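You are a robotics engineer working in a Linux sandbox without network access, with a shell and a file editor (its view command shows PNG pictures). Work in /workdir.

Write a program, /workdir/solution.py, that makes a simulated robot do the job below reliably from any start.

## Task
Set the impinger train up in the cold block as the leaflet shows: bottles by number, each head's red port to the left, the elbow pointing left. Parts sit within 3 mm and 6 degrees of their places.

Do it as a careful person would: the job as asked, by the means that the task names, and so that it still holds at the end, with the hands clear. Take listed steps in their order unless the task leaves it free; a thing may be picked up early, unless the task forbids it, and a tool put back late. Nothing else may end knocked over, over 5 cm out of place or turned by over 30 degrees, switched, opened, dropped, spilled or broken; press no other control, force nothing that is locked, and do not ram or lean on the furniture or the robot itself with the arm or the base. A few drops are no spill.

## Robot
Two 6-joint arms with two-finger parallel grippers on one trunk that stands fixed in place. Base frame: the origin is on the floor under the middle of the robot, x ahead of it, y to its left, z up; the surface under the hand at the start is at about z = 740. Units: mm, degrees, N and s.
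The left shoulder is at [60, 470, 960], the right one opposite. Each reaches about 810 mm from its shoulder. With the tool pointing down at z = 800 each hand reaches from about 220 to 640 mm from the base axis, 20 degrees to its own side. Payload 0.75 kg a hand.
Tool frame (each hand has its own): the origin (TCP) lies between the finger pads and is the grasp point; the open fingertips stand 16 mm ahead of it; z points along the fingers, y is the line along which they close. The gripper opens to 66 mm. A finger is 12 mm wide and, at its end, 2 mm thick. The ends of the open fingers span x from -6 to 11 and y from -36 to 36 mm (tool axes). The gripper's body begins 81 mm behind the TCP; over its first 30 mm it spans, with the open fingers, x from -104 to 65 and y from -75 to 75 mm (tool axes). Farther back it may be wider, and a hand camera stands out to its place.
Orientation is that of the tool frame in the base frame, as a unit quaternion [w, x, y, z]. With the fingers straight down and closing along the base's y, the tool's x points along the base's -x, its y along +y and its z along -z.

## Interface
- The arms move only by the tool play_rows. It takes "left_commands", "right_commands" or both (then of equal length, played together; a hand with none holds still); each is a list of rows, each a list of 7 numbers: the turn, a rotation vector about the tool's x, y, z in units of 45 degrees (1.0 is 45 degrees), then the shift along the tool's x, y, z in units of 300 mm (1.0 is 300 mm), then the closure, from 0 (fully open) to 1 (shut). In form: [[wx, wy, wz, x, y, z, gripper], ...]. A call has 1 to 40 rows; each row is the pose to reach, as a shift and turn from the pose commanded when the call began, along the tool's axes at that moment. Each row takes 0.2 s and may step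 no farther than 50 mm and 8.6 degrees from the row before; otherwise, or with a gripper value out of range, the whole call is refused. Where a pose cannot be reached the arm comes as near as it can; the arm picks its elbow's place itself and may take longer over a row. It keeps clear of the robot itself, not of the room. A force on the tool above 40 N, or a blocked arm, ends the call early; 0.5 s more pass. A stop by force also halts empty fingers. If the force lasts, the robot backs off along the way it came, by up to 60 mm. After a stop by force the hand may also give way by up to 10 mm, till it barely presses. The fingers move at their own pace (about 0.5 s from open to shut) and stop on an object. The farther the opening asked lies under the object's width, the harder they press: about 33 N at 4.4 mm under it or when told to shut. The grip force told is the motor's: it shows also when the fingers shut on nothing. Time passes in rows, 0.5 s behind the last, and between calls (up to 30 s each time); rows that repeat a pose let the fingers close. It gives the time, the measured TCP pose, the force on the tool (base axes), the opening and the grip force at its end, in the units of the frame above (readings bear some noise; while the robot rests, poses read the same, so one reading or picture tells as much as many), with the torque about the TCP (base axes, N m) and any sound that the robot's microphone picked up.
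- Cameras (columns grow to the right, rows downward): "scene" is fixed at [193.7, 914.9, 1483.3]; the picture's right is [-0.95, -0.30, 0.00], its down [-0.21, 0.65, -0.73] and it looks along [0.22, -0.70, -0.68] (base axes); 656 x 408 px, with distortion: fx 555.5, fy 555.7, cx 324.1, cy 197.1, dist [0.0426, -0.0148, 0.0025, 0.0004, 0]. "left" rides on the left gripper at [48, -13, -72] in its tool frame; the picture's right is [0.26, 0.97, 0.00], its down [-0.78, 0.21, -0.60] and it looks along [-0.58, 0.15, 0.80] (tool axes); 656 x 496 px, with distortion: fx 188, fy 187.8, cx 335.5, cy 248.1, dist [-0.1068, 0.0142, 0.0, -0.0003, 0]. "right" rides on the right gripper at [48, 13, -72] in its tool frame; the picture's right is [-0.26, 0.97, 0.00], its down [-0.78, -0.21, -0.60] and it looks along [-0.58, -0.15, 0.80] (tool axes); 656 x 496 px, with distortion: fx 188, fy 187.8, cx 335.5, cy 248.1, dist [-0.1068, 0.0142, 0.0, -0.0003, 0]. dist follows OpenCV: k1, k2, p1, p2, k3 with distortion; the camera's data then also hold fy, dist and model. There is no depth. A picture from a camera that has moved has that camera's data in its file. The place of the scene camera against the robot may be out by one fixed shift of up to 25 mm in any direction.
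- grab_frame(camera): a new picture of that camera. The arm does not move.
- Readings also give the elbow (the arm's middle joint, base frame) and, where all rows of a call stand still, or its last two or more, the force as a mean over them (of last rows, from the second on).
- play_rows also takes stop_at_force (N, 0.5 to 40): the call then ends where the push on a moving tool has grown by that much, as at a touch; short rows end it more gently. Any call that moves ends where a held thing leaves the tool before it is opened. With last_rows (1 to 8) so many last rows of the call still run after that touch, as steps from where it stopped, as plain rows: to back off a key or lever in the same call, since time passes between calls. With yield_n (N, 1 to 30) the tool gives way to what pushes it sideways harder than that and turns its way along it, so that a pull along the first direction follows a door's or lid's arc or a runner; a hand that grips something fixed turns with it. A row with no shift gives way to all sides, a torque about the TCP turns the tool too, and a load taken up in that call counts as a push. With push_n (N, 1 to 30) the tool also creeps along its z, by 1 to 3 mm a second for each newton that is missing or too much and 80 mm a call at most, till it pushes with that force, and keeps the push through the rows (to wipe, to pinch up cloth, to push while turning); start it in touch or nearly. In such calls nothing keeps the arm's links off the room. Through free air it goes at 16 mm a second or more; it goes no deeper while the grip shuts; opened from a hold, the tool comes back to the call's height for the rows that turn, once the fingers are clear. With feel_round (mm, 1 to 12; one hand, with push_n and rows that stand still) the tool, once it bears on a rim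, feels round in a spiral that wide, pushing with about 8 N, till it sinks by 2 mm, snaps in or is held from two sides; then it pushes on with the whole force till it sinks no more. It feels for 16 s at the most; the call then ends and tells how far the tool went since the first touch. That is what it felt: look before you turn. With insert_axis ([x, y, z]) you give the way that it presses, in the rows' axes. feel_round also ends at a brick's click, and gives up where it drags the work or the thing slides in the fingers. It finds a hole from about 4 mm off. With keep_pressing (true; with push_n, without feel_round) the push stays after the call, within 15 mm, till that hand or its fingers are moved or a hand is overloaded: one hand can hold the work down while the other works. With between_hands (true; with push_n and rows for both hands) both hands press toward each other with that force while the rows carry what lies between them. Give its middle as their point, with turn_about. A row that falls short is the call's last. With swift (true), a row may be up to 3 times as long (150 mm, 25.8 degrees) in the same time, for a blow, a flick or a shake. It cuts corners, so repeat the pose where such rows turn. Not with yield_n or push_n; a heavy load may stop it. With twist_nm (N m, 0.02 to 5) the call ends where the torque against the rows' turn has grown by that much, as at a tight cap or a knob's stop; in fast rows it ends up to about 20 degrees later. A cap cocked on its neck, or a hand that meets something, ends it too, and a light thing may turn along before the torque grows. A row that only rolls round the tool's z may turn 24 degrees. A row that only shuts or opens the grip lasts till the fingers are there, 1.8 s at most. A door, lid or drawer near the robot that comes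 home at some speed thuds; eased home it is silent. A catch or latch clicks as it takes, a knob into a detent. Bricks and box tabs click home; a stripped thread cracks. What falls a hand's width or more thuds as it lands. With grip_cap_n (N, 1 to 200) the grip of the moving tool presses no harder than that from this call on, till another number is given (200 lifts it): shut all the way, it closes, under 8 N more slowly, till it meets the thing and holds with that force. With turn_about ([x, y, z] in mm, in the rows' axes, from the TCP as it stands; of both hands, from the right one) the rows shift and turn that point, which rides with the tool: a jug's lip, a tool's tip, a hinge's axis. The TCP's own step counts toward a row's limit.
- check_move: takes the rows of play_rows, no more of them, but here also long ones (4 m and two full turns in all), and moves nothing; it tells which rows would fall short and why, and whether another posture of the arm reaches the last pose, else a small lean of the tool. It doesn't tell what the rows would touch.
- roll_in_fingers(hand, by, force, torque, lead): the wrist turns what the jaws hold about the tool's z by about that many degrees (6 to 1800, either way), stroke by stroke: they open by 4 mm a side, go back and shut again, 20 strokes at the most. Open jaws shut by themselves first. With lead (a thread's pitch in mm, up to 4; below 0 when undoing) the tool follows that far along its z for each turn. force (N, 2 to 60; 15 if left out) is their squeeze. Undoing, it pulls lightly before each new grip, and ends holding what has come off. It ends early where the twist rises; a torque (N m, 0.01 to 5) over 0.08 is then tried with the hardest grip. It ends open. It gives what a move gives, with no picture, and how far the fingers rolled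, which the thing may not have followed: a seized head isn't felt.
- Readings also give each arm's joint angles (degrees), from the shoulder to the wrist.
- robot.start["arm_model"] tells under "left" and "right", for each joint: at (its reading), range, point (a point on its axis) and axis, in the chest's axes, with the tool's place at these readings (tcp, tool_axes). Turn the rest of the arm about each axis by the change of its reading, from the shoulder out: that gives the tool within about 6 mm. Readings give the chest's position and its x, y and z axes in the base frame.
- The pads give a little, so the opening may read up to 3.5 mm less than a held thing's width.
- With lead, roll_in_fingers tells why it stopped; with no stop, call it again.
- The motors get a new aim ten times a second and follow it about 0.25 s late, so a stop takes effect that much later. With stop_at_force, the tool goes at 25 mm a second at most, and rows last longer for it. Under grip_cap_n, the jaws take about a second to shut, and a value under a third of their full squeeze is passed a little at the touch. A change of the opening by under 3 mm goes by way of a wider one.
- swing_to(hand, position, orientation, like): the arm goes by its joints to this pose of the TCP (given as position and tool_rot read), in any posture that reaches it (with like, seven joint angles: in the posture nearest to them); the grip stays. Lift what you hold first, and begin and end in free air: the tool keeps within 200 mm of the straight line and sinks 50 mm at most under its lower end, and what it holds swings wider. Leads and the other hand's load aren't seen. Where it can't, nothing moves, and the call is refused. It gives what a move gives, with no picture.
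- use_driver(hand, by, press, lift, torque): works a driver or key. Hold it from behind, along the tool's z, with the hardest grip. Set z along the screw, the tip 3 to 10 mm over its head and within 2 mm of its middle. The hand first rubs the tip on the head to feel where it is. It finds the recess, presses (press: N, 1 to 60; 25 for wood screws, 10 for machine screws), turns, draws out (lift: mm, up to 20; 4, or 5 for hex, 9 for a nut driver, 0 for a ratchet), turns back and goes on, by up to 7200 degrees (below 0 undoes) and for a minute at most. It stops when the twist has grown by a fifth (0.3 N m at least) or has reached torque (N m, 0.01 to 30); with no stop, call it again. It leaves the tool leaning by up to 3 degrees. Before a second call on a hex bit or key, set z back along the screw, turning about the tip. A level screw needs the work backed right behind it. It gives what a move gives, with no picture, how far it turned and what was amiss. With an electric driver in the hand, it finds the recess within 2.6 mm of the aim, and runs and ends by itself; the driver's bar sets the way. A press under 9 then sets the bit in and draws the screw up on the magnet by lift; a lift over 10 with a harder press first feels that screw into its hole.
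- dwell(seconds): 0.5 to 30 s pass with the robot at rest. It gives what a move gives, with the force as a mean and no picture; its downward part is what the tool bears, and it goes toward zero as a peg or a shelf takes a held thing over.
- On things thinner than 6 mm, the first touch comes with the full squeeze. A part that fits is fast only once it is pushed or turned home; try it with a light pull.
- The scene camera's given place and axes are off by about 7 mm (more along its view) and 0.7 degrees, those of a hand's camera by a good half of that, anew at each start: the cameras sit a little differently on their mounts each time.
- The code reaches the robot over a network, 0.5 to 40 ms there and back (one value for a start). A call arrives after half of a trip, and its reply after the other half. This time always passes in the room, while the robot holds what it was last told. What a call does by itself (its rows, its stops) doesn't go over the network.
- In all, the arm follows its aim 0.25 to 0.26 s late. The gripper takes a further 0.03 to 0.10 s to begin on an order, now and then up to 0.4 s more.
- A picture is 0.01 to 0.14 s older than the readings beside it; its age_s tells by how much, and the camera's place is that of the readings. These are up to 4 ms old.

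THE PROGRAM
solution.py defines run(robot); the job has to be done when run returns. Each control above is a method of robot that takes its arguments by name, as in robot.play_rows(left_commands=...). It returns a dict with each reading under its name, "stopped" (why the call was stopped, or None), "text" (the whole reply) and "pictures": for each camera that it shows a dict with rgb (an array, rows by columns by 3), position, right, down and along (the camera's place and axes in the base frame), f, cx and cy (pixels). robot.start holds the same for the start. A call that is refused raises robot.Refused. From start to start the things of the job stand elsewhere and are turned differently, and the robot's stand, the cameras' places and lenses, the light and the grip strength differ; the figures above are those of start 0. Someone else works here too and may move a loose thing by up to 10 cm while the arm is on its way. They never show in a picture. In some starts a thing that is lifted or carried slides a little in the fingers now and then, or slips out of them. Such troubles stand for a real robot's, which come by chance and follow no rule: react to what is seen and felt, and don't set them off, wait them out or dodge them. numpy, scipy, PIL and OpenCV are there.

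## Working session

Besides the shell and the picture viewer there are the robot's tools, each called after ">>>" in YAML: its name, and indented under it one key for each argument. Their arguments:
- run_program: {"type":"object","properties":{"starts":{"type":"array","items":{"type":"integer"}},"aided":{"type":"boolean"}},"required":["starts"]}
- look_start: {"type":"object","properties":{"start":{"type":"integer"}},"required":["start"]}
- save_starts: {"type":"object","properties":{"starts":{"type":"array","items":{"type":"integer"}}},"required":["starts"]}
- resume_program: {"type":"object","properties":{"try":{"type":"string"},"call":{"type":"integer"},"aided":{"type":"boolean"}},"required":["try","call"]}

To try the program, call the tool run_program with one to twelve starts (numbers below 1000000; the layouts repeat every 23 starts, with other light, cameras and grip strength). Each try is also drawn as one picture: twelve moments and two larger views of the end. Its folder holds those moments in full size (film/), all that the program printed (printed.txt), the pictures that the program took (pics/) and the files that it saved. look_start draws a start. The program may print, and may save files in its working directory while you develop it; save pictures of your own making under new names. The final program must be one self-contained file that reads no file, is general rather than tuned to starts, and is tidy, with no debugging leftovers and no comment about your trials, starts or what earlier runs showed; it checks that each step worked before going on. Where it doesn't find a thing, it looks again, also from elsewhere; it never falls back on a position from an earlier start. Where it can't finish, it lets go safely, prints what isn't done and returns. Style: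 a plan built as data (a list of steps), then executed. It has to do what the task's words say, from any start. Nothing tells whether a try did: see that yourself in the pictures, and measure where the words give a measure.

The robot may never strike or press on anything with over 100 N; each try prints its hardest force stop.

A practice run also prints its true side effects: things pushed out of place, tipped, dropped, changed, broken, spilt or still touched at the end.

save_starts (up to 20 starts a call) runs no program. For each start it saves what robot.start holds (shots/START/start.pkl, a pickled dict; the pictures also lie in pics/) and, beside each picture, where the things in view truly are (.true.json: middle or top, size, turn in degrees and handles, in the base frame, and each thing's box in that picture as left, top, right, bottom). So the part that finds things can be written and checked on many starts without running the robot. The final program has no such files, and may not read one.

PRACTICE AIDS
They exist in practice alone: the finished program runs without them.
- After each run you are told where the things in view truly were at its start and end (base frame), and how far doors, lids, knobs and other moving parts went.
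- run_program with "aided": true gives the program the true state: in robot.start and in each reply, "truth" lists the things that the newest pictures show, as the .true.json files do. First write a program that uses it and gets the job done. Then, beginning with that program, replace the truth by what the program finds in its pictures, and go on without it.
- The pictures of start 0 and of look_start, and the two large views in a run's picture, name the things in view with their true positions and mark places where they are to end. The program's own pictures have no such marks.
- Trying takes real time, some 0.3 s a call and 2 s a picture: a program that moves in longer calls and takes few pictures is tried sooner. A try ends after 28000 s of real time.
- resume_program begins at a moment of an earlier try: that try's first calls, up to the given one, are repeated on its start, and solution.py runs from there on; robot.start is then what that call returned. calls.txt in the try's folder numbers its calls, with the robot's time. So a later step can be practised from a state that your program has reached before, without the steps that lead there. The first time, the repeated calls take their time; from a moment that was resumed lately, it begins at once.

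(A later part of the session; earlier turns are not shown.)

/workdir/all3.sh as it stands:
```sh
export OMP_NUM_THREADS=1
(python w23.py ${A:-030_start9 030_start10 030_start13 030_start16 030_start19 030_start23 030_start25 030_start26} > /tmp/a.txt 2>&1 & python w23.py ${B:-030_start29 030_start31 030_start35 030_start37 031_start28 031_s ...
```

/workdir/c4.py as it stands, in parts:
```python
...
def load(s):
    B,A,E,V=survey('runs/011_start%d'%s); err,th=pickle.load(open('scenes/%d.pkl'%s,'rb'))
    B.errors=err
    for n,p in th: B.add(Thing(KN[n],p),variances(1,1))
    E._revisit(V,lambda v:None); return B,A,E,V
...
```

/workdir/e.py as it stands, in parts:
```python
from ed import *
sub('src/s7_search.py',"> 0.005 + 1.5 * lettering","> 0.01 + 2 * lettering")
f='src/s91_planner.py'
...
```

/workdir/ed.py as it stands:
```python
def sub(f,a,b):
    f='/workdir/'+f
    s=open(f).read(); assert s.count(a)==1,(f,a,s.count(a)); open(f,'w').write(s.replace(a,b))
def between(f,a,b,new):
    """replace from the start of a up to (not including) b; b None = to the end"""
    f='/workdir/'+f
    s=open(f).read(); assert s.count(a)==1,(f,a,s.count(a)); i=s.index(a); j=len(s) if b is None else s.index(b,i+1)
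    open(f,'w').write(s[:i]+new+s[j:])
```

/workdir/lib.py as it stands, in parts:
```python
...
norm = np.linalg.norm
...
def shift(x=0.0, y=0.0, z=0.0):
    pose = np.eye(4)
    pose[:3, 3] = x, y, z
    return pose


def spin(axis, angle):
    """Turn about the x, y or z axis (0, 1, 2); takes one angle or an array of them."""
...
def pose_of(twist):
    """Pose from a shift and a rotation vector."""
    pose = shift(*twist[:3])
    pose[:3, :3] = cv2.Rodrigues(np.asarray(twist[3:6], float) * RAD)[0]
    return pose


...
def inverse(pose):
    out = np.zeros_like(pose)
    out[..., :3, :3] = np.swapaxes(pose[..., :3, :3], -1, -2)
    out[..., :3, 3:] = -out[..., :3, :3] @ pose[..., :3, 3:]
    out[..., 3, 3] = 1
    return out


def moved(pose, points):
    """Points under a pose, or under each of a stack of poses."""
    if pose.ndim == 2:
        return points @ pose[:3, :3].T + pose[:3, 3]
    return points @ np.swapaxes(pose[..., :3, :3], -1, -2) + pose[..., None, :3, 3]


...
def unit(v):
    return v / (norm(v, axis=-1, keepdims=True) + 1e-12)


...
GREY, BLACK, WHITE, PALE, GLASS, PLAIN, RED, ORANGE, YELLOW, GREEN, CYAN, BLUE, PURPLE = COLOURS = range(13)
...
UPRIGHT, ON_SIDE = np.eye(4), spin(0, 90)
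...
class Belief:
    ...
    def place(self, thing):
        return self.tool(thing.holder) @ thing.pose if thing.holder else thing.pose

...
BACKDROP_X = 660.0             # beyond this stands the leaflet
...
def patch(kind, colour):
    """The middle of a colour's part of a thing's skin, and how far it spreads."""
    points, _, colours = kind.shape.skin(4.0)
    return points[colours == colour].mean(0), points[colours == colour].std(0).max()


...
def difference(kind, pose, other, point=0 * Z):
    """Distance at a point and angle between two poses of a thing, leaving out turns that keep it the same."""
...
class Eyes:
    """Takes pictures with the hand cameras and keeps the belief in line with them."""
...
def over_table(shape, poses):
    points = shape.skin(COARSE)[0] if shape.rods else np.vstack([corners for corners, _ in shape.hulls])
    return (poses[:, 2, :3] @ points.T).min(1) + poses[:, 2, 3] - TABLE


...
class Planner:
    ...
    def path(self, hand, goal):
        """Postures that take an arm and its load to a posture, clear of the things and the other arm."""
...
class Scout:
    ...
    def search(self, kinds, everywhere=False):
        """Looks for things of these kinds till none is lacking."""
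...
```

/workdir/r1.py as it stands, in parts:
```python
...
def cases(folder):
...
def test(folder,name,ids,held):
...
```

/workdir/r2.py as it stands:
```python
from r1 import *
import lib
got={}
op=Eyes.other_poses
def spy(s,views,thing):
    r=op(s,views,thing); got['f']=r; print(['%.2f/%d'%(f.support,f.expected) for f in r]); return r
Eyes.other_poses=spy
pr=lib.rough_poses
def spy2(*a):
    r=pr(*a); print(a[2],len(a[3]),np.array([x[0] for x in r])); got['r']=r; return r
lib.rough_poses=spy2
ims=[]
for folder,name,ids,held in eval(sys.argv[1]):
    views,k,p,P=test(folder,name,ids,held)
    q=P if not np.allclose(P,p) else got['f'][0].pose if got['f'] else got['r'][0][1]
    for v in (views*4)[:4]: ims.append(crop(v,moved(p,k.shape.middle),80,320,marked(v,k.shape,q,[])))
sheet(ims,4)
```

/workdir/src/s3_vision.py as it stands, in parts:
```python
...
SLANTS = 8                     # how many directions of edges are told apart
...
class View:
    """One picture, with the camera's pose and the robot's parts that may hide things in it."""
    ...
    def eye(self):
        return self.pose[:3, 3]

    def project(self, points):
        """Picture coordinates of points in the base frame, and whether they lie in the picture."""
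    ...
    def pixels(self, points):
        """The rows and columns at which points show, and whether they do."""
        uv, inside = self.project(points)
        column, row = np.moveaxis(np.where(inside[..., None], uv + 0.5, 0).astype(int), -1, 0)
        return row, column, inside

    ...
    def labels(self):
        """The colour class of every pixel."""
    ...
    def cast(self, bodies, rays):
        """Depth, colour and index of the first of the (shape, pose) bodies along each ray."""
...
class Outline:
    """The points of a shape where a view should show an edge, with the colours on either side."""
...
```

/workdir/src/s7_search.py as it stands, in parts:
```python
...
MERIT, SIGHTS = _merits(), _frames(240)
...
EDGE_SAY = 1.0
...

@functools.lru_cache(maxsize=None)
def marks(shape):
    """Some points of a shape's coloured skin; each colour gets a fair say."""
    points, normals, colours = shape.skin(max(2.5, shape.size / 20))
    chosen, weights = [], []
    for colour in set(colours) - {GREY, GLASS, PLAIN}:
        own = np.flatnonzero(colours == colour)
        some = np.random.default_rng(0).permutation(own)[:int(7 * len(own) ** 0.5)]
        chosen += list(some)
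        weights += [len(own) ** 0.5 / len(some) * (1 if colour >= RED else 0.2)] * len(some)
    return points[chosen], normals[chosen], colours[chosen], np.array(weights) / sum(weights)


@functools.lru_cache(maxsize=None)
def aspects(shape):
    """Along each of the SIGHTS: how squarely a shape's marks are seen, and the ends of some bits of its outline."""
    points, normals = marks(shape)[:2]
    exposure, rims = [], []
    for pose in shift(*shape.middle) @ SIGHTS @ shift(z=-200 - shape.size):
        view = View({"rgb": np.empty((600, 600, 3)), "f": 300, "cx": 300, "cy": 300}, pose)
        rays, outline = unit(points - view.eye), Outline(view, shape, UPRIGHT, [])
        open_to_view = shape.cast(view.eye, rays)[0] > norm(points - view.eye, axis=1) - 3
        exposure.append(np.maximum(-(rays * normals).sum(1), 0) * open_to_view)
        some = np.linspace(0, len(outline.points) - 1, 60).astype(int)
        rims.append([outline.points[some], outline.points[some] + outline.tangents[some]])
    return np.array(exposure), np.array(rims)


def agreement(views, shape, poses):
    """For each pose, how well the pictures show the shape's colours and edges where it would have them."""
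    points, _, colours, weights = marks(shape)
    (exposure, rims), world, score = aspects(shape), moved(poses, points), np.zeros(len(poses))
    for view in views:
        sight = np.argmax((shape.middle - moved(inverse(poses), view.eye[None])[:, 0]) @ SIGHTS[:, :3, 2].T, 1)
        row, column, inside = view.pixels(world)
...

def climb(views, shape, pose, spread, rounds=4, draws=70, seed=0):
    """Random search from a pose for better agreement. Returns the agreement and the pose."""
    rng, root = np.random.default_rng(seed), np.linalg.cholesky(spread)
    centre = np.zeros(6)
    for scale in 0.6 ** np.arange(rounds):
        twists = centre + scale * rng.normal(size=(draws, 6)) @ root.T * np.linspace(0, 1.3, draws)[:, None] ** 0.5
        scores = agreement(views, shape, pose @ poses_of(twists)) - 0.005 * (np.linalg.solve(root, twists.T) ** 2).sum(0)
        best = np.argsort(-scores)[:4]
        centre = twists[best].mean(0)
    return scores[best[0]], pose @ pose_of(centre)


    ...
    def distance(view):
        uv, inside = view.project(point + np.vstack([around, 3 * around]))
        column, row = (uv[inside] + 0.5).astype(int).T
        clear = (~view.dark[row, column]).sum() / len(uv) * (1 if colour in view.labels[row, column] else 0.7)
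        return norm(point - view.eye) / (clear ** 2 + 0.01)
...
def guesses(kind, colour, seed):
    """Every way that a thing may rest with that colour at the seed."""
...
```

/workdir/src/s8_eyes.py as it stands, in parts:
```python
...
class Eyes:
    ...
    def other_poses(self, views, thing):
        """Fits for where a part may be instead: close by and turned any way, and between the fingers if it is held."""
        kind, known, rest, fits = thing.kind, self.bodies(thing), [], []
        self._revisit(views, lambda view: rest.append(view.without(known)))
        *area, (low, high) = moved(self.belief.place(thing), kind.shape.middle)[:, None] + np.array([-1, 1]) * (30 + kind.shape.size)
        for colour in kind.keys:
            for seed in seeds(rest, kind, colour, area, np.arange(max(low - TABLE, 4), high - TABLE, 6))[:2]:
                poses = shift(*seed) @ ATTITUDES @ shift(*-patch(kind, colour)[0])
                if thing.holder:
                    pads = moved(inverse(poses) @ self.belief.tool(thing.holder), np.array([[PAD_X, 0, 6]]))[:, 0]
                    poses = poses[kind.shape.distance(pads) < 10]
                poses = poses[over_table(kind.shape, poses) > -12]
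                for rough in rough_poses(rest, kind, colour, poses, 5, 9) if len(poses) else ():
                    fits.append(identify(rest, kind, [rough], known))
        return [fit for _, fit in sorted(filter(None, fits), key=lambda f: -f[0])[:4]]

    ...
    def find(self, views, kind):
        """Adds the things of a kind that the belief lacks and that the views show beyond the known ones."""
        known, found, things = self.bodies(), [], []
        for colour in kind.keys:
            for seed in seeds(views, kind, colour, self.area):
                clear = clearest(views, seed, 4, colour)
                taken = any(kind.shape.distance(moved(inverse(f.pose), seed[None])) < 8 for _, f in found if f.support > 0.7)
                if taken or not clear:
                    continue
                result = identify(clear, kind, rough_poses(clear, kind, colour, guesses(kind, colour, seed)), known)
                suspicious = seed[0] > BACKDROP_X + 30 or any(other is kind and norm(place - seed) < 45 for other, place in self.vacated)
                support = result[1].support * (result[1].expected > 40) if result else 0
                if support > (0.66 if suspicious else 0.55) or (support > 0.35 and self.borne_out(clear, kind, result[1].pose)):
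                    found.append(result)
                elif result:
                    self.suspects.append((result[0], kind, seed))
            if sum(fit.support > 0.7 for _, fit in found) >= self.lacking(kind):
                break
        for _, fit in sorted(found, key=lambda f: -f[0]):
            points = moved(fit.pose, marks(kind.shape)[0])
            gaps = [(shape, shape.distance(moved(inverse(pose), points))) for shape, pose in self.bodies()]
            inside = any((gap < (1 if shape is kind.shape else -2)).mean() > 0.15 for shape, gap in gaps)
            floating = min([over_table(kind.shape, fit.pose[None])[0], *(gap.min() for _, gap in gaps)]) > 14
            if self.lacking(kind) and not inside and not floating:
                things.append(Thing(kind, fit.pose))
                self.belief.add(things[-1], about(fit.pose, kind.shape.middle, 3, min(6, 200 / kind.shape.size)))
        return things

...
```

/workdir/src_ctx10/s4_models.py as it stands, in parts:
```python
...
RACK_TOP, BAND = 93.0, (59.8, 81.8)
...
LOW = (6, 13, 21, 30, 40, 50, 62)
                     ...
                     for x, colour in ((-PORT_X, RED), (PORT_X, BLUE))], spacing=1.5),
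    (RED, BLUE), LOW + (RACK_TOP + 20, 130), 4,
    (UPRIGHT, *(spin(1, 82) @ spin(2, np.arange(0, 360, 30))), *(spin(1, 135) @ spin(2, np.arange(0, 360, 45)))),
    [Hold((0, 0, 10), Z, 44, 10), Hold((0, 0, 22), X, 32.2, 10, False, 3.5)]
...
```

View /workdir/v/a.png

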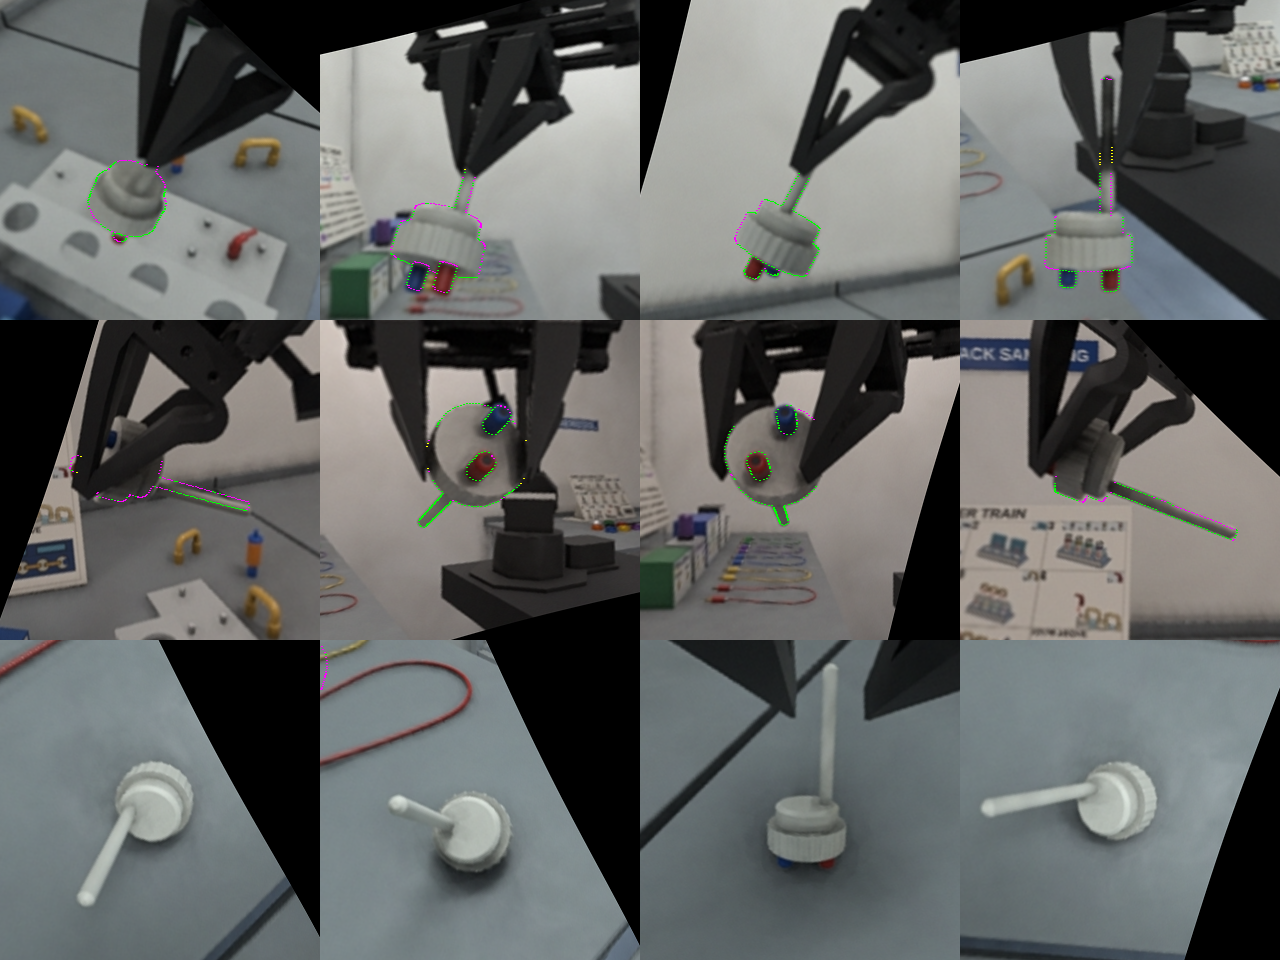

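```bash
cd /workdir && export OMP_NUM_THREADS=1 && python - <<'E'
from ed import *
sub('src/s4_models.py',"    (RED, BLUE), LOW + (RACK_TOP + 20, 130), 4,","    (RED, BLUE, WHITE), LOW + (RACK_TOP + 20, 130), 4,")
sub('src/s4_models.py',"*(spin(1, 135) @ spin(2, np.arange(0, 360, 45))))","*(spin(1, 142) @ spin(2, np.arange(0, 360, 45))))")
sub('src/s8_eyes.py',"                suspicious = seed[0] > BACKDROP_X + 30 or any(other is kind and norm(place - seed) < 45 for other, place in self.vacated)\n",
"""                suspicious = colour == WHITE or seed[0] > BACKDROP_X + 30
                suspicious |= any(other is kind and norm(place - seed) < 45 for other, place in self.vacated)
""")
E
python build.py; python r2.py "[('032_start49','head',[545,547],0),('032_start49','head',[558,568,578],0),('032_start49','head',[545,547,549,558],0)]"; export A="032_start46 032_start47 032_start48 032_start49 032_start51 032_start53" B="032_start56 032_start57 032_start60 032_start63 032_start64 032_start73" && bash all3.sh
```

```text
6 1647 [ 0.05  0.04  0.03  0.03  0.02 -0.01]
6 1658 [-0.   -0.01 -0.01 -0.02 -0.03 -0.04]
2 1025 [0.45 0.44 0.38 0.33 0.3  0.25]
2 1800 [0.14 0.1  0.09 0.09 0.08 0.08]
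['0.79/338', '0.71/329', '0.52/319', '0.59/332']
032_start49 head [545, 547]  before 32 mm 17 deg | ADOPTED 15 mm 0 deg ['0.94/0.94', '0.65/0.65'] 2.6s
6 1420 [0.33 0.27 0.25 0.25 0.16 0.14]
6 1667 [0.07 0.07 0.05 0.05 0.05 0.02]
2 1052 [0.25 0.25 0.25 0.24 0.22 0.2 ]
2 1800 [0.09 0.07 0.07 0.07 0.06 0.06]
['0.49/651', '0.45/626', '0.42/722', '0.52/201']
032_start49 head [558, 568, 578]  before 29 mm 25 deg | kept  ['0.39/0.39', '0.48/0.48', '0.92/0.92'] 3.6s
6 1649 [ 0.02  0.01 -0.03 -0.04 -0.05 -0.1 ]
6 1703 [-0.06 -0.06 -0.07 -0.07 -0.07 -0.09]
2 1460 [0.36 0.32 0.3  0.29 0.28 0.27]
2 1326 [0.04 0.03 0.03 0.03 0.02 0.01]
['0.50/548', '0.45/520', '0.44/562', '0.43/523']
032_start49 head [545, 547, 549, 558]  before 31 mm 29 deg | ADOPTED 33 mm 34 deg ['0.85/0.85', '0.46/0.46', '0.68/0.68', '0.72/0.72'] 3.5s
Traceback (most recent call last):
  File "/workdir/w23.py", line 6, in <module>
    try: J.survey()
         ~~~~~~~~^^
  File "/workdir/lib.py", line 2455, in survey
    self.eyes.find_all(views)
    ~~~~~~~~~~~~~~~~~~^^^^^^^
  File "/workdir/lib.py", line 1627, in find_all
    things += self.find(rest, kind) if kind.holds else self.find_plate(views, kind)
                                                       ~~~~~~~~~~~~~~~^^^^^^^^^^^^^
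  File "/workdir/lib.py", line 1633, in find_plate
    if pose is None or not self.borne_out(clearest(views, pose[:3, 3], 5), kind, pose):
                           ~~~~~~~~~~~~~~^^^^^^^^^^^^^^^^^^^^^^^^^^^^^^^^^^^^^^^^^^^^^
  File "/workdir/lib.py", line 1524, in borne_out
    fits = self.single_fits(views, Thing(kind, pose), 2.5, 3)
  File "/workdir/lib.py", line 1519, in single_fits
    self._revisit(views, lambda view: fits.append(self.fit(view, thing, spread + self.belief.spread(thing, view.hand))))
    ~~~~~~~~~~~~~^^^^^^^^^^^^^^^^^^^^^^^^^^^^^^^^^^^^^^^^^^^^^^^^^^^^^^^^^^^^^^^^^^^^^^^^^^^^^^^^^^^^^^^^^^^^^^^^^^^^^^^
  File "/workdir/lib.py", line 1435, in _revisit
    visit(view)
    ~~~~~^^^^^^
  File "/workdir/lib.py", line 1519, in <lambda>
    self._revisit(views, lambda view: fits.append(self.fit(view, thing, spread + self.belief.spread(thing, view.hand))))
                                                  ~~~~~~~~^^^^^^^^^^^^^^^^^^^^^^^^^^^^^^^^^^^^^^^^^^^^^^^^^^^^^^^^^^^^
  File "/workdir/lib.py", line 1460, in fit
    start = climb([view], shape, pose, scale * spread, 5 + seed, 120, seed)[1]
            ~~~~~^^^^^^^^^^^^^^^^^^^^^^^^^^^^^^^^^^^^^^^^^^^^^^^^^^^^^^^^^^
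  File "/workdir/lib.py", line 1219, in climb
    scores = agreement(views, shape, pose @ poses_of(twists)) - 0.005 * (np.linalg.solve(root, twists.T) ** 2).sum(0)
             ~~~~~~~~~^^^^^^^^^^^^^^^^^^^^^^^^^^^^^^^^^^^^^^^
  File "/workdir/lib.py", line 1200, in agreement
    (exposure, rims), world, score = aspects(shape), moved(poses, points), np.zeros(len(poses))
                                     ~~~~~~~^^^^^^^
  File "/workdir/lib.py", line 1193, in aspects
    rims.append([outline.points[some], outline.points[some] + outline.tangents[some]])
                 ~~~~~~~~~~~~~~^^^^^^
IndexError: index 0 is out of bounds for axis 0 with size 0
Traceback (most recent call last):
  File "/workdir/w23.py", line 6, in <module>
    try: J.survey()
         ~~~~~~~~^^
  File "/workdir/lib.py", line 2455, in survey
    self.eyes.find_all(views)
    ~~~~~~~~~~~~~~~~~~^^^^^^^
  File "/workdir/lib.py", line 1627, in find_all
    things += self.find(rest, kind) if kind.holds else self.find_plate(views, kind)
                                                       ~~~~~~~~~~~~~~~^^^^^^^^^^^^^
  File "/workdir/lib.py", line 1633, in find_plate
    if pose is None or not self.borne_out(clearest(views, pose[:3, 3], 5), kind, pose):
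                           ~~~~~~~~~~~~~~^^^^^^^^^^^^^^^^^^^^^^^^^^^^^^^^^^^^^^^^^^^^^
  File "/workdir/lib.py", line 1524, in borne_out
    fits = self.single_fits(views, Thing(kind, pose), 2.5, 3)
  File "/workdir/lib.py", line 1519, in single_fits
    self._revisit(views, lambda view: fits.append(self.fit(view, thing, spread + self.belief.spread(thing, view.hand))))
    ~~~~~~~~~~~~~^^^^^^^^^^^^^^^^^^^^^^^^^^^^^^^^^^^^^^^^^^^^^^^^^^^^^^^^^^^^^^^^^^^^^^^^^^^^^^^^^^^^^^^^^^^^^^^^^^^^^^^
  File "/workdir/lib.py", line 1435, in _revisit
    visit(view)
    ~~~~~^^^^^^
  File "/workdir/lib.py", line 1519, in <lambda>
    self._revisit(views, lambda view: fits.append(self.fit(view, thing, spread + self.belief.spread(thing, view.hand))))
                                                  ~~~~~~~~^^^^^^^^^^^^^^^^^^^^^^^^^^^^^^^^^^^^^^^^^^^^^^^^^^^^^^^^^^^^
  File "/workdir/lib.py", line 1460, in fit
    start = climb([view], shape, pose, scale * spread, 5 + seed, 120, seed)[1]
            ~~~~~^^^^^^^^^^^^^^^^^^^^^^^^^^^^^^^^^^^^^^^^^^^^^^^^^^^^^^^^^^
  File "/workdir/lib.py", line 1219, in climb
    scores = agreement(views, shape, pose @ poses_of(twists)) - 0.005 * (np.linalg.solve(root, twists.T) ** 2).sum(0)
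             ~~~~~~~~~^^^^^^^^^^^^^^^^^^^^^^^^^^^^^^^^^^^^^^^
  File "/workdir/lib.py", line 1200, in agreement
    (exposure, rims), world, score = aspects(shape), moved(poses, points), np.zeros(len(poses))
                                     ~~~~~~~^^^^^^^
  File "/workdir/lib.py", line 1193, in aspects
    rims.append([outline.points[some], outline.points[some] + outline.tangents[some]])
                 ~~~~~~~~~~~~~~^^^^^^
IndexError: index 0 is out of bounds for axis 0 with size 0
```

View /workdir/v/a.png

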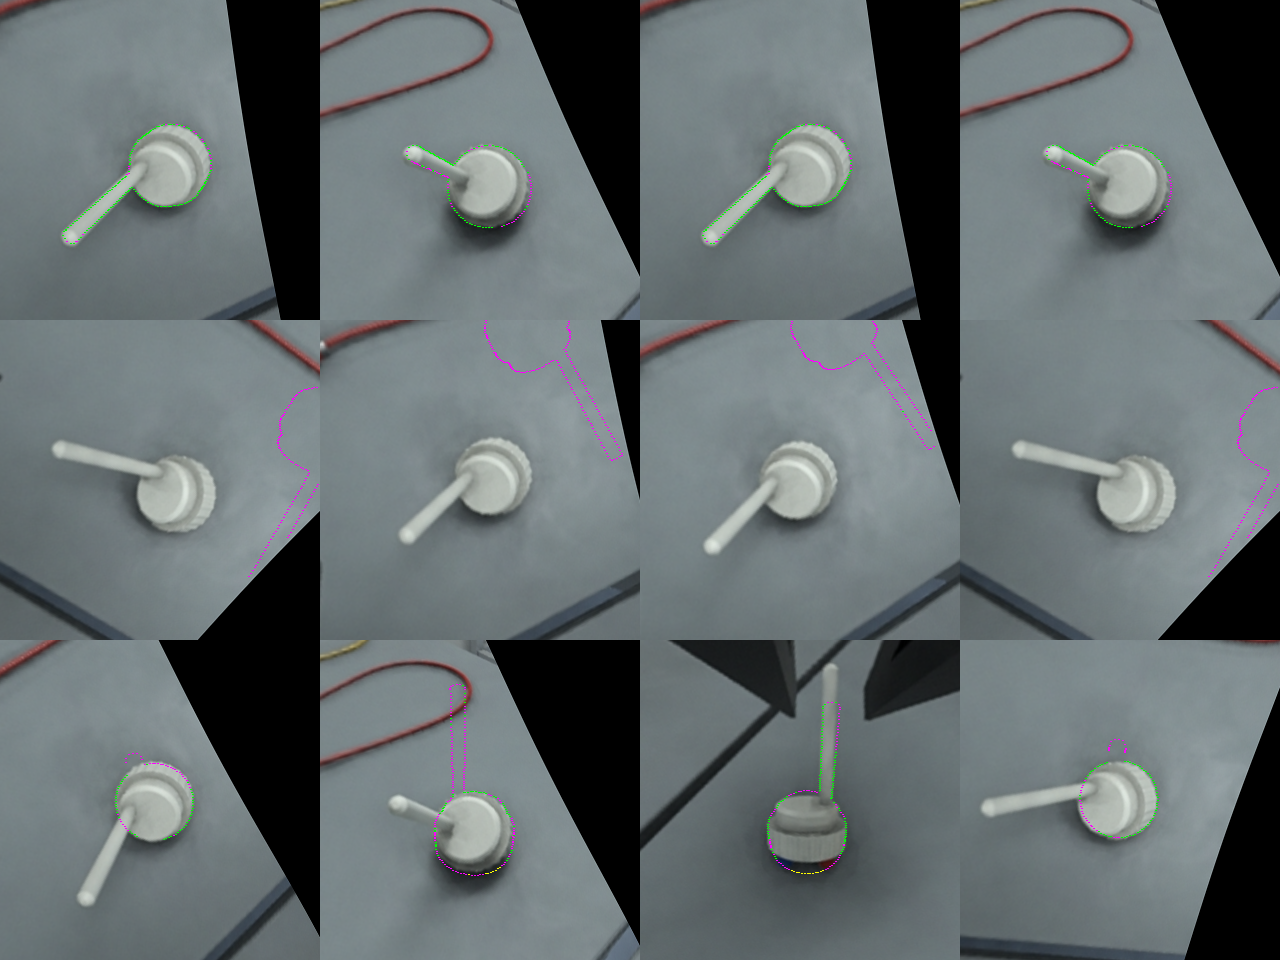

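```bash
cd /workdir && export OMP_NUM_THREADS=1 && python - <<'E'
from ed import *
f='src/s7_search.py'
between(f,'''@functools.lru_cache(maxsize=None)
def aspects''','def climb(','''@functools.lru_cache(maxsize=None)
def aspects(shape):
    """Along each of the SIGHTS: how squarely a shape's marks show, the ends of bits of its outline, and its length."""
    points, normals = marks(shape)[:2]
    exposure, rims, lengths = [], [], []
    for pose in shift(*shape.middle) @ SIGHTS @ shift(z=-200 - shape.size):
        view = View({"rgb": np.empty((600, 600, 3)), "f": 300, "cx": 300, "cy": 300}, pose)
        rays, outline = unit(points - view.eye), Outline(view, shape, UPRIGHT, [])
        open_to_view = shape.cast(view.eye, rays)[0] > norm(points - view.eye, axis=1) - 3
        exposure.append(np.maximum(-(rays * normals).sum(1), 0) * open_to_view)
        lengths.append(len(outline.points))
        some = np.arange(60) * lengths[-1] // 60
        rims.append([np.vstack([ends, Z])[some] for ends in (outline.points, outline.points + outline.tangents)])
    return np.array(exposure), np.array(rims), np.array(lengths) / max(lengths)


def agreement(views, shape, poses):
    """For each pose, how well the pictures show the shape's colours and edges where it would have them."""
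    points, _, colours, weights = marks(shape)
    (exposure, rims, lengths), world, score = aspects(shape), moved(poses, points), np.zeros(len(poses))
    for view in views:
        sight = np.argmax((shape.middle - moved(inverse(poses), view.eye[None])[:, 0]) @ SIGHTS[:, :3, 2].T, 1)
        row, column, inside = view.pixels(world)
        score += 4 * (exposure[sight] * inside * MERIT[colours, view.labels[row, column]]) @ weights
        rim = moved(poses[:, None], rims[sight])
        row, column, inside = view.pixels(rim[:, 0])
        along = np.diff(view.project(rim)[0], axis=1)[:, 0]
        slant = np.round(np.arctan2(along[..., 1], along[..., 0]) / np.pi * SLANTS).astype(int) % SLANTS
        edges = view.edges[slant, row // 2, column // 2] * (inside & (view.labels[row, column] != BLACK))
        score += EDGE_SAY * lengths[sight] * edges.mean(1)
    return score / len(views)


''')
sub('src/s8_eyes.py',"""                    poses = poses[kind.shape.distance(pads) < 10]
                poses = poses[over_table(kind.shape, poses) > -12]
""","""                    poses = poses[kind.shape.distance(pads) < 10]
                else:
                    poses = np.concatenate([poses[over_table(kind.shape, poses) > -12], guesses(kind, colour, seed)])
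""")
E
python build.py
cat > r3.py <<'E'
"""collects view groups in which a part was tracked well"""
from r1 import *
out=[]
for folder in sorted(os.listdir('runs')):
    if folder[:3] not in ('030','031','032'): continue
    try: C=cases(folder)
    except Exception as e: print(folder,e); continue
    for name,ids,held,lines in C:
        tag=name[:3]+name[-1]; s=[max([float(x) for x in re.findall(tag+r':(\d\.\d\d)/',l)],default=0) for l in lines]
        if sum(x>0.75 for x in s)>=2 and s[-1]>0.7: out.append((folder,name,ids,held))
pickle.dump(out,open('v/good.pkl','wb')); import collections; print(collections.Counter((o[1],o[3]) for o in out))
E
python r3.py
```

```text
Counter({('head', True): 13, ('ice pack', False): 8, ('bottle 3', False): 7, ('ice pack', True): 5, ('elbow', False): 5, ('head', False): 4, ('drying tube', False): 3, ('bottle 4', False): 3, ('bridge', True): 1, ('bottle 4', True): 1, ('bridge', False): 1})
```

```bash
cd /workdir && export OMP_NUM_THREADS=1 && cat > r4.py <<'E'
from r1 import *
import lib
for a in sys.argv[2:]: exec(a,lib.__dict__)
G=pickle.load(open('v/good.pkl','rb'))
G+=[('032_start49','head',[526,528,531,534],1),('032_start51','head',[469,472,474,477],1),('032_start49','head',[545,547],0),('032_start49','head',[545,547,549,558],0),('032_start49','head',[547,549,568],0),('032_start51','head',[303,306,308],0),('032_start51','head',[360,363,365],0),('032_start51','head',[450,452],1)]
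rd=Eyes.rediscover; rng=np.random.default_rng(0); res=[]
def fake(s,views,t):
    old=t.pose; m=t.kind.shape.middle
    r0=rd(s,views,t); good=t.pose
    t.pose=good@shift(*m)@pose_of(np.r_[unit(rng.normal(size=3))*20,unit(rng.normal(size=3))*70])@shift(*-m)
    r=rd(s,views,t); d=difference(t.kind,t.pose,good,m); res.append((r0,r,d[0]<6 and d[1]<10))
    print('   first',r0,'%.0f/%.0f'%difference(t.kind,good,old,m) if r0 else '','second',r,'%.0f/%.0f'%d,end=' | '); return r
Eyes.rediscover=fake
for g in G[int(sys.argv[1])::2]: test(*g)
print('recovered',sum(r[2] for r in res),'wrong',sum(r[1] and not r[2] for r in res),'of',len(res))
E
(python r4.py 0 > /tmp/a.txt 2>&1 & python r4.py 1 > /tmp/b.txt 2>&1; wait); cat /tmp/a.txt /tmp/b.txt | grep -v "first False  second True [0-5]/[0-9] " | cut -c1-210
```

```text
   first False  second False 20/68 | 030_start16 bottle 3 [377, 379, 381]  before 1 mm 1 deg | kept  ['0.34/0.33', '0.06/0.11', '0.02/0.03'] 3.0s
   first False  second False 20/70 | 030_start19 ice pack [72, 75] held before 3 mm 0 deg | kept  ['0.05/0.05', '0.14/0.14'] 1.7s
   first False  second False 20/59 | 030_start19 bottle 4 [281, 283, 286]  before 3 mm 0 deg | kept  ['0.03/0.06', '0.02/0.03', '0.07/0.14'] 3.1s
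   first True 19/39 second True 0/0 | 030_start19 head [494, 496, 499, 502] held before 22 mm 33 deg | ADOPTED 4 mm 0 deg ['0.83/0.86', '0.96/0.96', '0.54/0.82', '0.87/0.87'] 6.1s
   first False  second False 20/70 | 030_start19 head [865, 867, 869]  before 4 mm 2 deg | kept  ['0.00/0.00', '0.00/0.02', '0.11/0.16'] 9.8s
   first False  second False 20/70 | 030_start26 ice pack [118, 120] held before 8 mm -0 deg | kept  ['0.05/0.05', '0.11/0.11'] 0.6s
   first True 40/176 second False 20/40 | 030_start9 bottle 4 [207, 209] held before 3 mm -1 deg | kept  ['0.02/0.14', '0.06/0.10'] 1.7s
   first False  second False 20/57 | 032_start60 bottle 3 [221, 223, 226]  before 6 mm 0 deg | kept  ['0.21/0.22', '0.16/0.15', '0.15/0.15'] 2.7s
   first True 16/29 second True 0/0 | 032_start51 head [469, 472, 474, 477] held before 9 mm -26 deg | ADOPTED 7 mm -0 deg ['0.79/0.64', '0.92/0.89', '0.94/0.95', '0.76/0.76'] 6.0s
   first False  second True 11/164 | 032_start49 head [545, 547, 549, 558]  before 31 mm 29 deg | ADOPTED 42 mm 19 deg ['0.56/0.56', '0.41/0.41', '0.61/0.61', '0.59/0.59'] 5.9s
   first True 26/67 second True 0/4 | 032_start51 head [303, 306, 308]  before 33 mm 4 deg | ADOPTED 7 mm -0 deg ['0.68/0.86', '0.79/0.88', '0.94/0.91'] 9.6s
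   first False  second True 22/15 | 032_start51 head [450, 452] held before 17 mm 5 deg | ADOPTED 6 mm -0 deg ['0.42/0.85', '0.76/0.76'] 1.2s
recovered 21 wrong 2 of 30
   first False  second False 20/70 | 030_start16 ice pack [132, 134, 136]  before 1 mm 0 deg | kept  ['0.03/0.03', '0.03/0.03', '0.00/0.00'] 3.3s
   first True 2/12 second True 0/0 | 030_start16 head [532, 534] held before 4 mm 6 deg | ADOPTED 2 mm -0 deg ['0.87/0.88', '0.72/0.61'] 3.9s
   first False  second False 20/68 | 030_start19 bottle 3 [228, 230, 233]  before 4 mm 0 deg | kept  ['0.13/0.14', '0.08/0.12', '0.10/0.11'] 3.0s
   first False  second False 20/70 | 030_start19 head [471, 473] held before 15 mm 18 deg | kept  ['0.25/0.22', '0.33/0.33'] 0.6s
   first False  second False 20/70 | 030_start19 head [846, 848, 850]  before 5 mm 3 deg | kept  ['0.21/0.19', '0.06/0.09', '0.12/0.16'] 8.3s
   first False  second False 20/45 | 030_start9 bottle 3 [183, 186, 188]  before 4 mm 0 deg | kept  ['0.07/0.09', '0.04/0.09', '0.00/0.00'] 2.9s
   first False  second False 20/40 | 030_start9 bottle 4 [241, 244, 246]  before 4 mm 0 deg | kept  ['0.01/0.02', '0.02/0.06', '0.05/0.05'] 3.2s
   first False  second False 20/57 | 031_start28 bottle 3 [186, 188, 190]  before 8 mm 1 deg | kept  ['0.09/0.11', '0.03/0.06', '0.04/0.04'] 2.8s
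   first False  second False 20/70 | 031_start50 bridge [977, 979, 981]  before 5 mm 1 deg | kept  ['0.06/0.06', '0.14/0.14', '0.09/0.09'] 2.7s
   first False  second False 20/37 | 032_start48 bottle 3 [193, 195, 197]  before 3 mm 0 deg | kept  ['0.01/0.02', '0.10/0.17', '0.08/0.11'] 2.9s
   first False  second False 20/70 | 032_start48 head [411, 413] held before 3 mm 1 deg | kept  ['0.06/0.27', '0.07/0.30'] 3.4s
   first False  second True 14/3 | 032_start49 ice pack [157, 159, 161]  before 15 mm 0 deg | ADOPTED 10 mm -0 deg ['0.96/0.96', '0.66/0.66', '0.80/0.80'] 3.1s
   first False  second False 20/69 | 032_start56 bottle 3 [217, 219, 222]  before 4 mm 1 deg | kept  ['0.01/0.04', '0.02/0.03', '0.13/0.13'] 3.0s
   first False  second False 20/70 | 032_start57 ice pack [90, 93] held before 3 mm 0 deg | kept  ['0.00/0.00', '0.05/0.05'] 2.0s
   first False  second False 20/57 | 032_start60 bottle 4 [266, 268, 271]  before 6 mm 0 deg | kept  ['0.15/0.15', '0.18/0.19', '0.14/0.17'] 3.0s
   first True 21/143 second True 0/0 | 032_start49 head [526, 528, 531, 534] held before 19 mm -88 deg | ADOPTED 10 mm -0 deg ['0.91/0.76', '0.89/0.73', '0.91/0.95', '0.89/0.71'] 6.1s
   first True 18/144 second True 1/11 | 032_start49 head [545, 547]  before 32 mm 17 deg | ADOPTED 15 mm 2 deg ['0.88/0.88', '0.65/0.65'] 3.2s
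   first True 15/123 second True 0/0 | 032_start49 head [547, 549, 568]  before 29 mm 25 deg | ADOPTED 14 mm -0 deg ['0.64/0.64', '0.80/0.92', '0.94/0.94'] 5.4s
   first True 101/175 second True 0/1 | 032_start51 head [360, 363, 365]  before 60 mm 51 deg | ADOPTED 54 mm 3 deg ['0.88/0.88', '0.91/0.88', '0.90/0.90'] 8.3s
recovered 14 wrong 2 of 29
```

```bash
cd /workdir && export OMP_NUM_THREADS=1 && cat > r5.py <<'E'
from r1 import *
import lib
rd=Eyes.rediscover; rng=np.random.default_rng(0); G={}
def fake(s,views,t):
    G['good']=s.belief.place(t); G['t']=t; m=t.kind.shape.middle
    print('true agreement %.2f'%agreement(views,t.kind.shape,G['good'][None])[0],[moved(G['good'],patch(t.kind,c)[0]).round() for c in t.kind.keys])
    t.pose=t.pose@shift(*m)@pose_of(np.r_[unit(rng.normal(size=3))*20,unit(rng.normal(size=3))*70])@shift(*-m)
    return rd(s,views,t)
Eyes.rediscover=fake
sd=lib.seeds
def s2(*a): r=sd(*a); print(' seeds',a[2],[x.round().tolist() for x in r[:3]]); return r
lib.seeds=s2
pr=lib.rough_poses
def spy2(*a):
    r=pr(*a); print('  ',len(a[3]),['%.2f %.0f/%.0f'%(x[0],*difference(G['t'].kind,x[1],G['good'],G['t'].kind.shape.middle)) for x in r]); return r
lib.rough_poses=spy2
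op=Eyes.other_poses
def spy(s,views,thing):
    r=op(s,views,thing); print('  fits',['%.2f/%d %.0f/%.0f'%(f.support,f.expected,*difference(thing.kind,f.pose,G['good'],thing.kind.shape.middle)) for f in r]); return r
Eyes.other_poses=spy
for g in eval(sys.argv[1]): test(*g)
E
python r5.py "[('030_start16','bottle 3',[377,379,381],0),('030_start19','ice pack',[72,75],1),('030_start19','head',[865,867,869],0),('031_start50','bridge',[977,979,981],0),('032_start48','head',[411,413],1)]" | cut -c1-200
```

```text
true agreement 0.41 [array([443.,  68., 821.])]
 seeds 9 [[444.0, 69.0, 798.0]]
   1670 ['0.64 18/110', '0.60 24/69', '0.56 20/113', '0.55 24/71', '0.54 19/47', '0.49 22/114']
  fits ['0.13/537 17/110', '0.13/524 17/113', '0.13/509 28/114', '0.13/412 19/42']
030_start16 bottle 3 [377, 379, 381]  before 1 mm 1 deg | kept  ['0.22/0.27', '0.05/0.11', '0.05/0.12'] 1.9s
true agreement 1.05 [array([ 397.,   63., 1004.])]
 seeds 10 [[407.0, 88.0, 979.0]]
   471 ['0.84 41/155', '0.83 39/96', '0.79 36/91', '0.78 40/18', '0.78 42/94', '0.74 34/68']
  fits ['0.43/268 43/91', '0.42/290 38/16', '0.45/224 47/84', '0.29/228 33/151']
030_start19 ice pack [72, 75] held before 3 mm 0 deg | kept  ['0.04/0.04', '0.31/0.31'] 1.3s
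true agreement 0.29 [array([483.,  84., 873.]), array([481.,  60., 873.]), array([482.,  75., 842.])]
 seeds 6 [[444.0, 75.0, 756.0]]
   1582 ['0.13 66/139', '0.13 72/84', '0.13 69/140', '0.12 77/148', '0.12 53/116', '0.12 80/138']
 seeds 11 [[544.0, 35.0, 786.0]]
   2355 ['0.06 115/146', '0.05 126/123', '0.05 73/91', '0.05 118/88', '0.05 125/99', '0.04 67/136']
 seeds 2 [[549.0, 90.0, 885.0], [569.0, -0.0, 886.0]]
   2328 ['0.08 102/162', '0.08 111/158', '0.07 99/141', '0.06 97/138', '0.05 101/148', '0.05 93/126']
   2328 ['0.13 132/166', '0.12 117/106', '0.11 138/151', '0.10 144/174', '0.09 137/142', '0.08 135/108']
  fits ['0.45/322 148/135', '0.39/294 144/152', '0.39/243 132/115', '0.25/39 75/79']
030_start19 head [865, 867, 869]  before 4 mm 2 deg | kept  ['0.04/0.06', '0.04/0.05', '0.13/0.10'] 4.3s
true agreement 0.60 [array([485.,  62., 892.])]
 seeds 8 [[492.0, 49.0, 890.0]]
   1848 ['0.50 8/46', '0.41 12/37', '0.40 14/112', '0.38 12/82', '0.37 7/39', '0.35 16/116']
  fits ['0.76/296 0/1', '0.41/309 9/80', '0.25/346 10/52', '0.26/302 8/28']
031_start50 bridge [977, 979, 981]  before 5 mm 1 deg | ADOPTED 5 mm 1 deg ['0.82/0.82', '0.84/0.84', '1.00/1.00'] 1.8s
true agreement 0.44 [array([ 408.,   81., 1025.]), array([ 402.,   58., 1029.]), array([409.,  65., 996.])]
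 seeds 6 [[409.0, 81.0, 1014.0]]
   753 ['0.42 94/157', '0.40 81/113', '0.36 23/30', '0.32 73/100', '0.29 48/61', '0.23 48/131']
 seeds 11 [[454.0, 46.0, 924.0], [454.0, 66.0, 924.0], [404.0, 56.0, 1020.0]]
 seeds 2 [[414.0, 81.0, 990.0]]
   74 ['0.15 32/167', '0.11 29/178', '0.10 41/142', '0.09 34/175', '0.07 33/148', '0.07 37/158']
  fits ['0.49/352 36/177', '0.30/424 22/29', '0.45/327 38/161', '0.27/296 95/154']
032_start48 head [411, 413] held before 3 mm 1 deg | kept  ['0.13/0.23', '0.52/0.35'] 1.7s
```

```bash
cd /workdir && cat > r6.py <<'E'
import re,os,collections
C=collections.Counter()
for folder in sorted(os.listdir('runs')):
    if folder[:3]<'028' or not os.path.exists('runs/%s/diary.txt'%folder): continue
    L=open('runs/%s/diary.txt'%folder).read().split('\n')
    for n,l in enumerate(L):
        m=re.search(r'shut ([\d.]+) ([\d.]+)',l)
        if m and float(m.group(1))>0:
            looks=[k for k in L[max(n-4,0):n] if ' look ' in k][-2:]
            title=[k for k in L[:n] if '=====' in k]
            if len(looks)<2 or not title: continue
            t=title[-1].split('===== ')[1]; tag={'ice':'icek','bot':'bot'+t[7:8],'hea':'head','bri':'brie','elb':'elbw','dry':'drye'}.get(t[:3])
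            if not tag: continue
            v=[]
            for k in looks:
                f=re.findall(tag+r':(NO|\?|)(\d\.\d\d)',k); v.append({'':'Y','NO':'N','?':'?'}[max(f,key=lambda x:x[1])[0]] if f else '-')
            ok=float(m.group(2))>max(2.5,float(m.group(1))-6); C[''.join(v),ok]+=1
            if 'N' in v or not ok: print(folder,l.strip(),tag,v)
print(sorted(C.items()))
E
python r6.py | tail -40
```

```text
029_start9 980.9 #559   shut 6.9 0.0 drye ['Y', 'Y']
030_start16 1084.5 #526   shut 44 42.3 head ['?', 'N']
030_start19 736.8 #384   shut 8.2 0.0 head ['Y', 'Y']
030_start19 861.1 #449   shut 8.2 0.4 head ['Y', 'Y']
030_start19 946.0 #487   shut 6 0.0 head ['?', '?']
030_start19 1008.7 #511   shut 6 0.0 head ['Y', '?']
030_start19 1057.5 #533   shut 6 0.1 head ['?', '?']
031_start28 594.4 #298   shut 42 34.2 head ['-', '-']
031_start28 717.2 #349   shut 42 34.9 head ['-', '-']
031_start28 744.4 #357   shut 42 34.5 head ['-', '-']
031_start28 786.7 #373   shut 42 37.1 head ['N', '-']
031_start28 1043.6 #502   shut 42 35.0 head ['-', '-']
031_start28 1058.8 #510   shut 42 35.4 head ['-', '-']
031_start28 1069.6 #518   shut 42 35.1 head ['-', '-']
031_start50 1202.3 #495   shut 6 0.1 head ['Y', 'Y']
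031_start50 1371.5 #576   shut 6 0.0 head ['?', 'Y']
031_start50 1525.5 #647   shut 6 0.1 head ['?', 'Y']
031_start58 721.1 #357   shut 6 0.1 head ['Y', 'Y']
032_start49 1141.0 #554   shut 6 0.2 head ['N', 'N']
032_start49 1164.3 #564   shut 6 0.0 head ['N', 'Y']
032_start49 1184.2 #574   shut 6 0.2 head ['?', '?']
032_start49 1202.5 #584   shut 6 0.1 head ['?', 'N']
032_start49 1236.6 #602   shut 6 0.0 head ['N', 'N']
032_start49 1255.0 #612   shut 6 0.0 head ['?', '?']
032_start51 1063.0 #492   shut 6 0.0 head ['N', 'N']
032_start56 740.6 #372   shut 38 37.1 head ['N', '-']
[(('--', False), 6), (('--', True), 20), (('??', False), 4), (('??', True), 11), (('?N', False), 1), (('?N', True), 1), (('?Y', False), 2), (('?Y', True), 8), (('N-', True), 2), (('NN', False), 3), (('NY', False), 1), (('Y?', False), 1), (('Y?', True), 33), (('YY', False), 5), (('YY', True), 673)]
```

```bash
cd /workdir && export OMP_NUM_THREADS=1 && grep -n "confirmed" src/*.py | cut -c1-170; head -22 src/s1_geom.py; grep -n "def trying" -A14 src/s91_planner.py; grep -n "failures" src/*.py; grep -n "class Planner" -A14 src/s91_planner.py
```

```text
src/s93_job.py:13:        self.confirmed = set()     # things that were checked from close by during this step
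src/s93_job.py:126:        self.confirmed.add(thing)
src/s93_job.py:142:            if thing.doubts >= DOUBTS and thing not in (*self.covered(), *self.confirmed) and not self.confirm(thing):
src/s93_job.py:175:        if thing not in (*self.confirmed, *self.covered()):
src/s93_job.py:216:        self.confirmed.discard(thing)
src/s93_job.py:243:        self.confirmed.add(rack)
src/s93_job.py:279:        self.confirmed.discard(thing)
src/s93_job.py:580:        step.done, self.confirmed, self.planner.failures = True, set(), []
"""Sets the impinger train up in the cold block.

The hand cameras find every part and calibrate both arms against the parts' outlines. Each step
of the plan picks one part, passes it between the hands where reach or its resting pose needs
that, sets it in its place and checks it in a picture. Units: mm, degrees, N.
"""
import contextlib
import copy
import functools
import itertools
from dataclasses import dataclass

import cv2
import numpy as np
from scipy.spatial import ConvexHull, KDTree
from scipy.spatial.transform import Rotation

cv2.setNumThreads(1)
norm = np.linalg.norm
RAD = np.pi / 180
TABLE = 740.0

178:    def trying(self, hand, tool):
179-        """Notes a tool pose as one to avoid if what is done there goes wrong."""
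180-        try:
181-            yield
182-        except Trouble:
183-            self.failures.append((hand, tool))
184-            raise
185-
186-    def _ill_luck(self, hand, tools):
187-        return sum(2.0 * alike(tools, tool) for failed, tool in self.failures if failed == hand)
188-
189-    def room(self, without=(), arm=None):
190-        """The resting things but for some; also an arm and what it holds, if one is named."""
191-        things = [t for t in self.belief.things if t not in (*without, *self.gone) and t.holder in (None, arm)]
192-        bodies = [(t.kind.shape, self.belief.place(t)) for t in things]
src/s91_planner.py:164:        self.failures = []         # (hand, tool pose) at which something went wrong
src/s91_planner.py:183:            self.failures.append((hand, tool))
src/s91_planner.py:187:        return sum(2.0 * alike(tools, tool) for failed, tool in self.failures if failed == hand)
src/s93_job.py:430:        self.planner.failures.append((hand, tool))
src/s93_job.py:580:        step.done, self.confirmed, self.planner.failures = True, set(), []
159:class Planner:
160-    """Chooses grasps, handovers and paths by reach, room and view."""
161-
162-    def __init__(self, arms, belief):
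163-        self.arms, self.belief = arms, belief
164-        self.failures = []         # (hand, tool pose) at which something went wrong
165-        self.gone, self.added = (), []
166-
167-    @contextlib.contextmanager
168-    def supposing(self, gone, added=()):
169-        """Plans as if some things were gone and some more bodies stood there."""
170-        before = self.gone, self.added
171-        self.gone, self.added = (*self.gone, *gone), [*self.added, *added]
172-        try:
173-            yield
```

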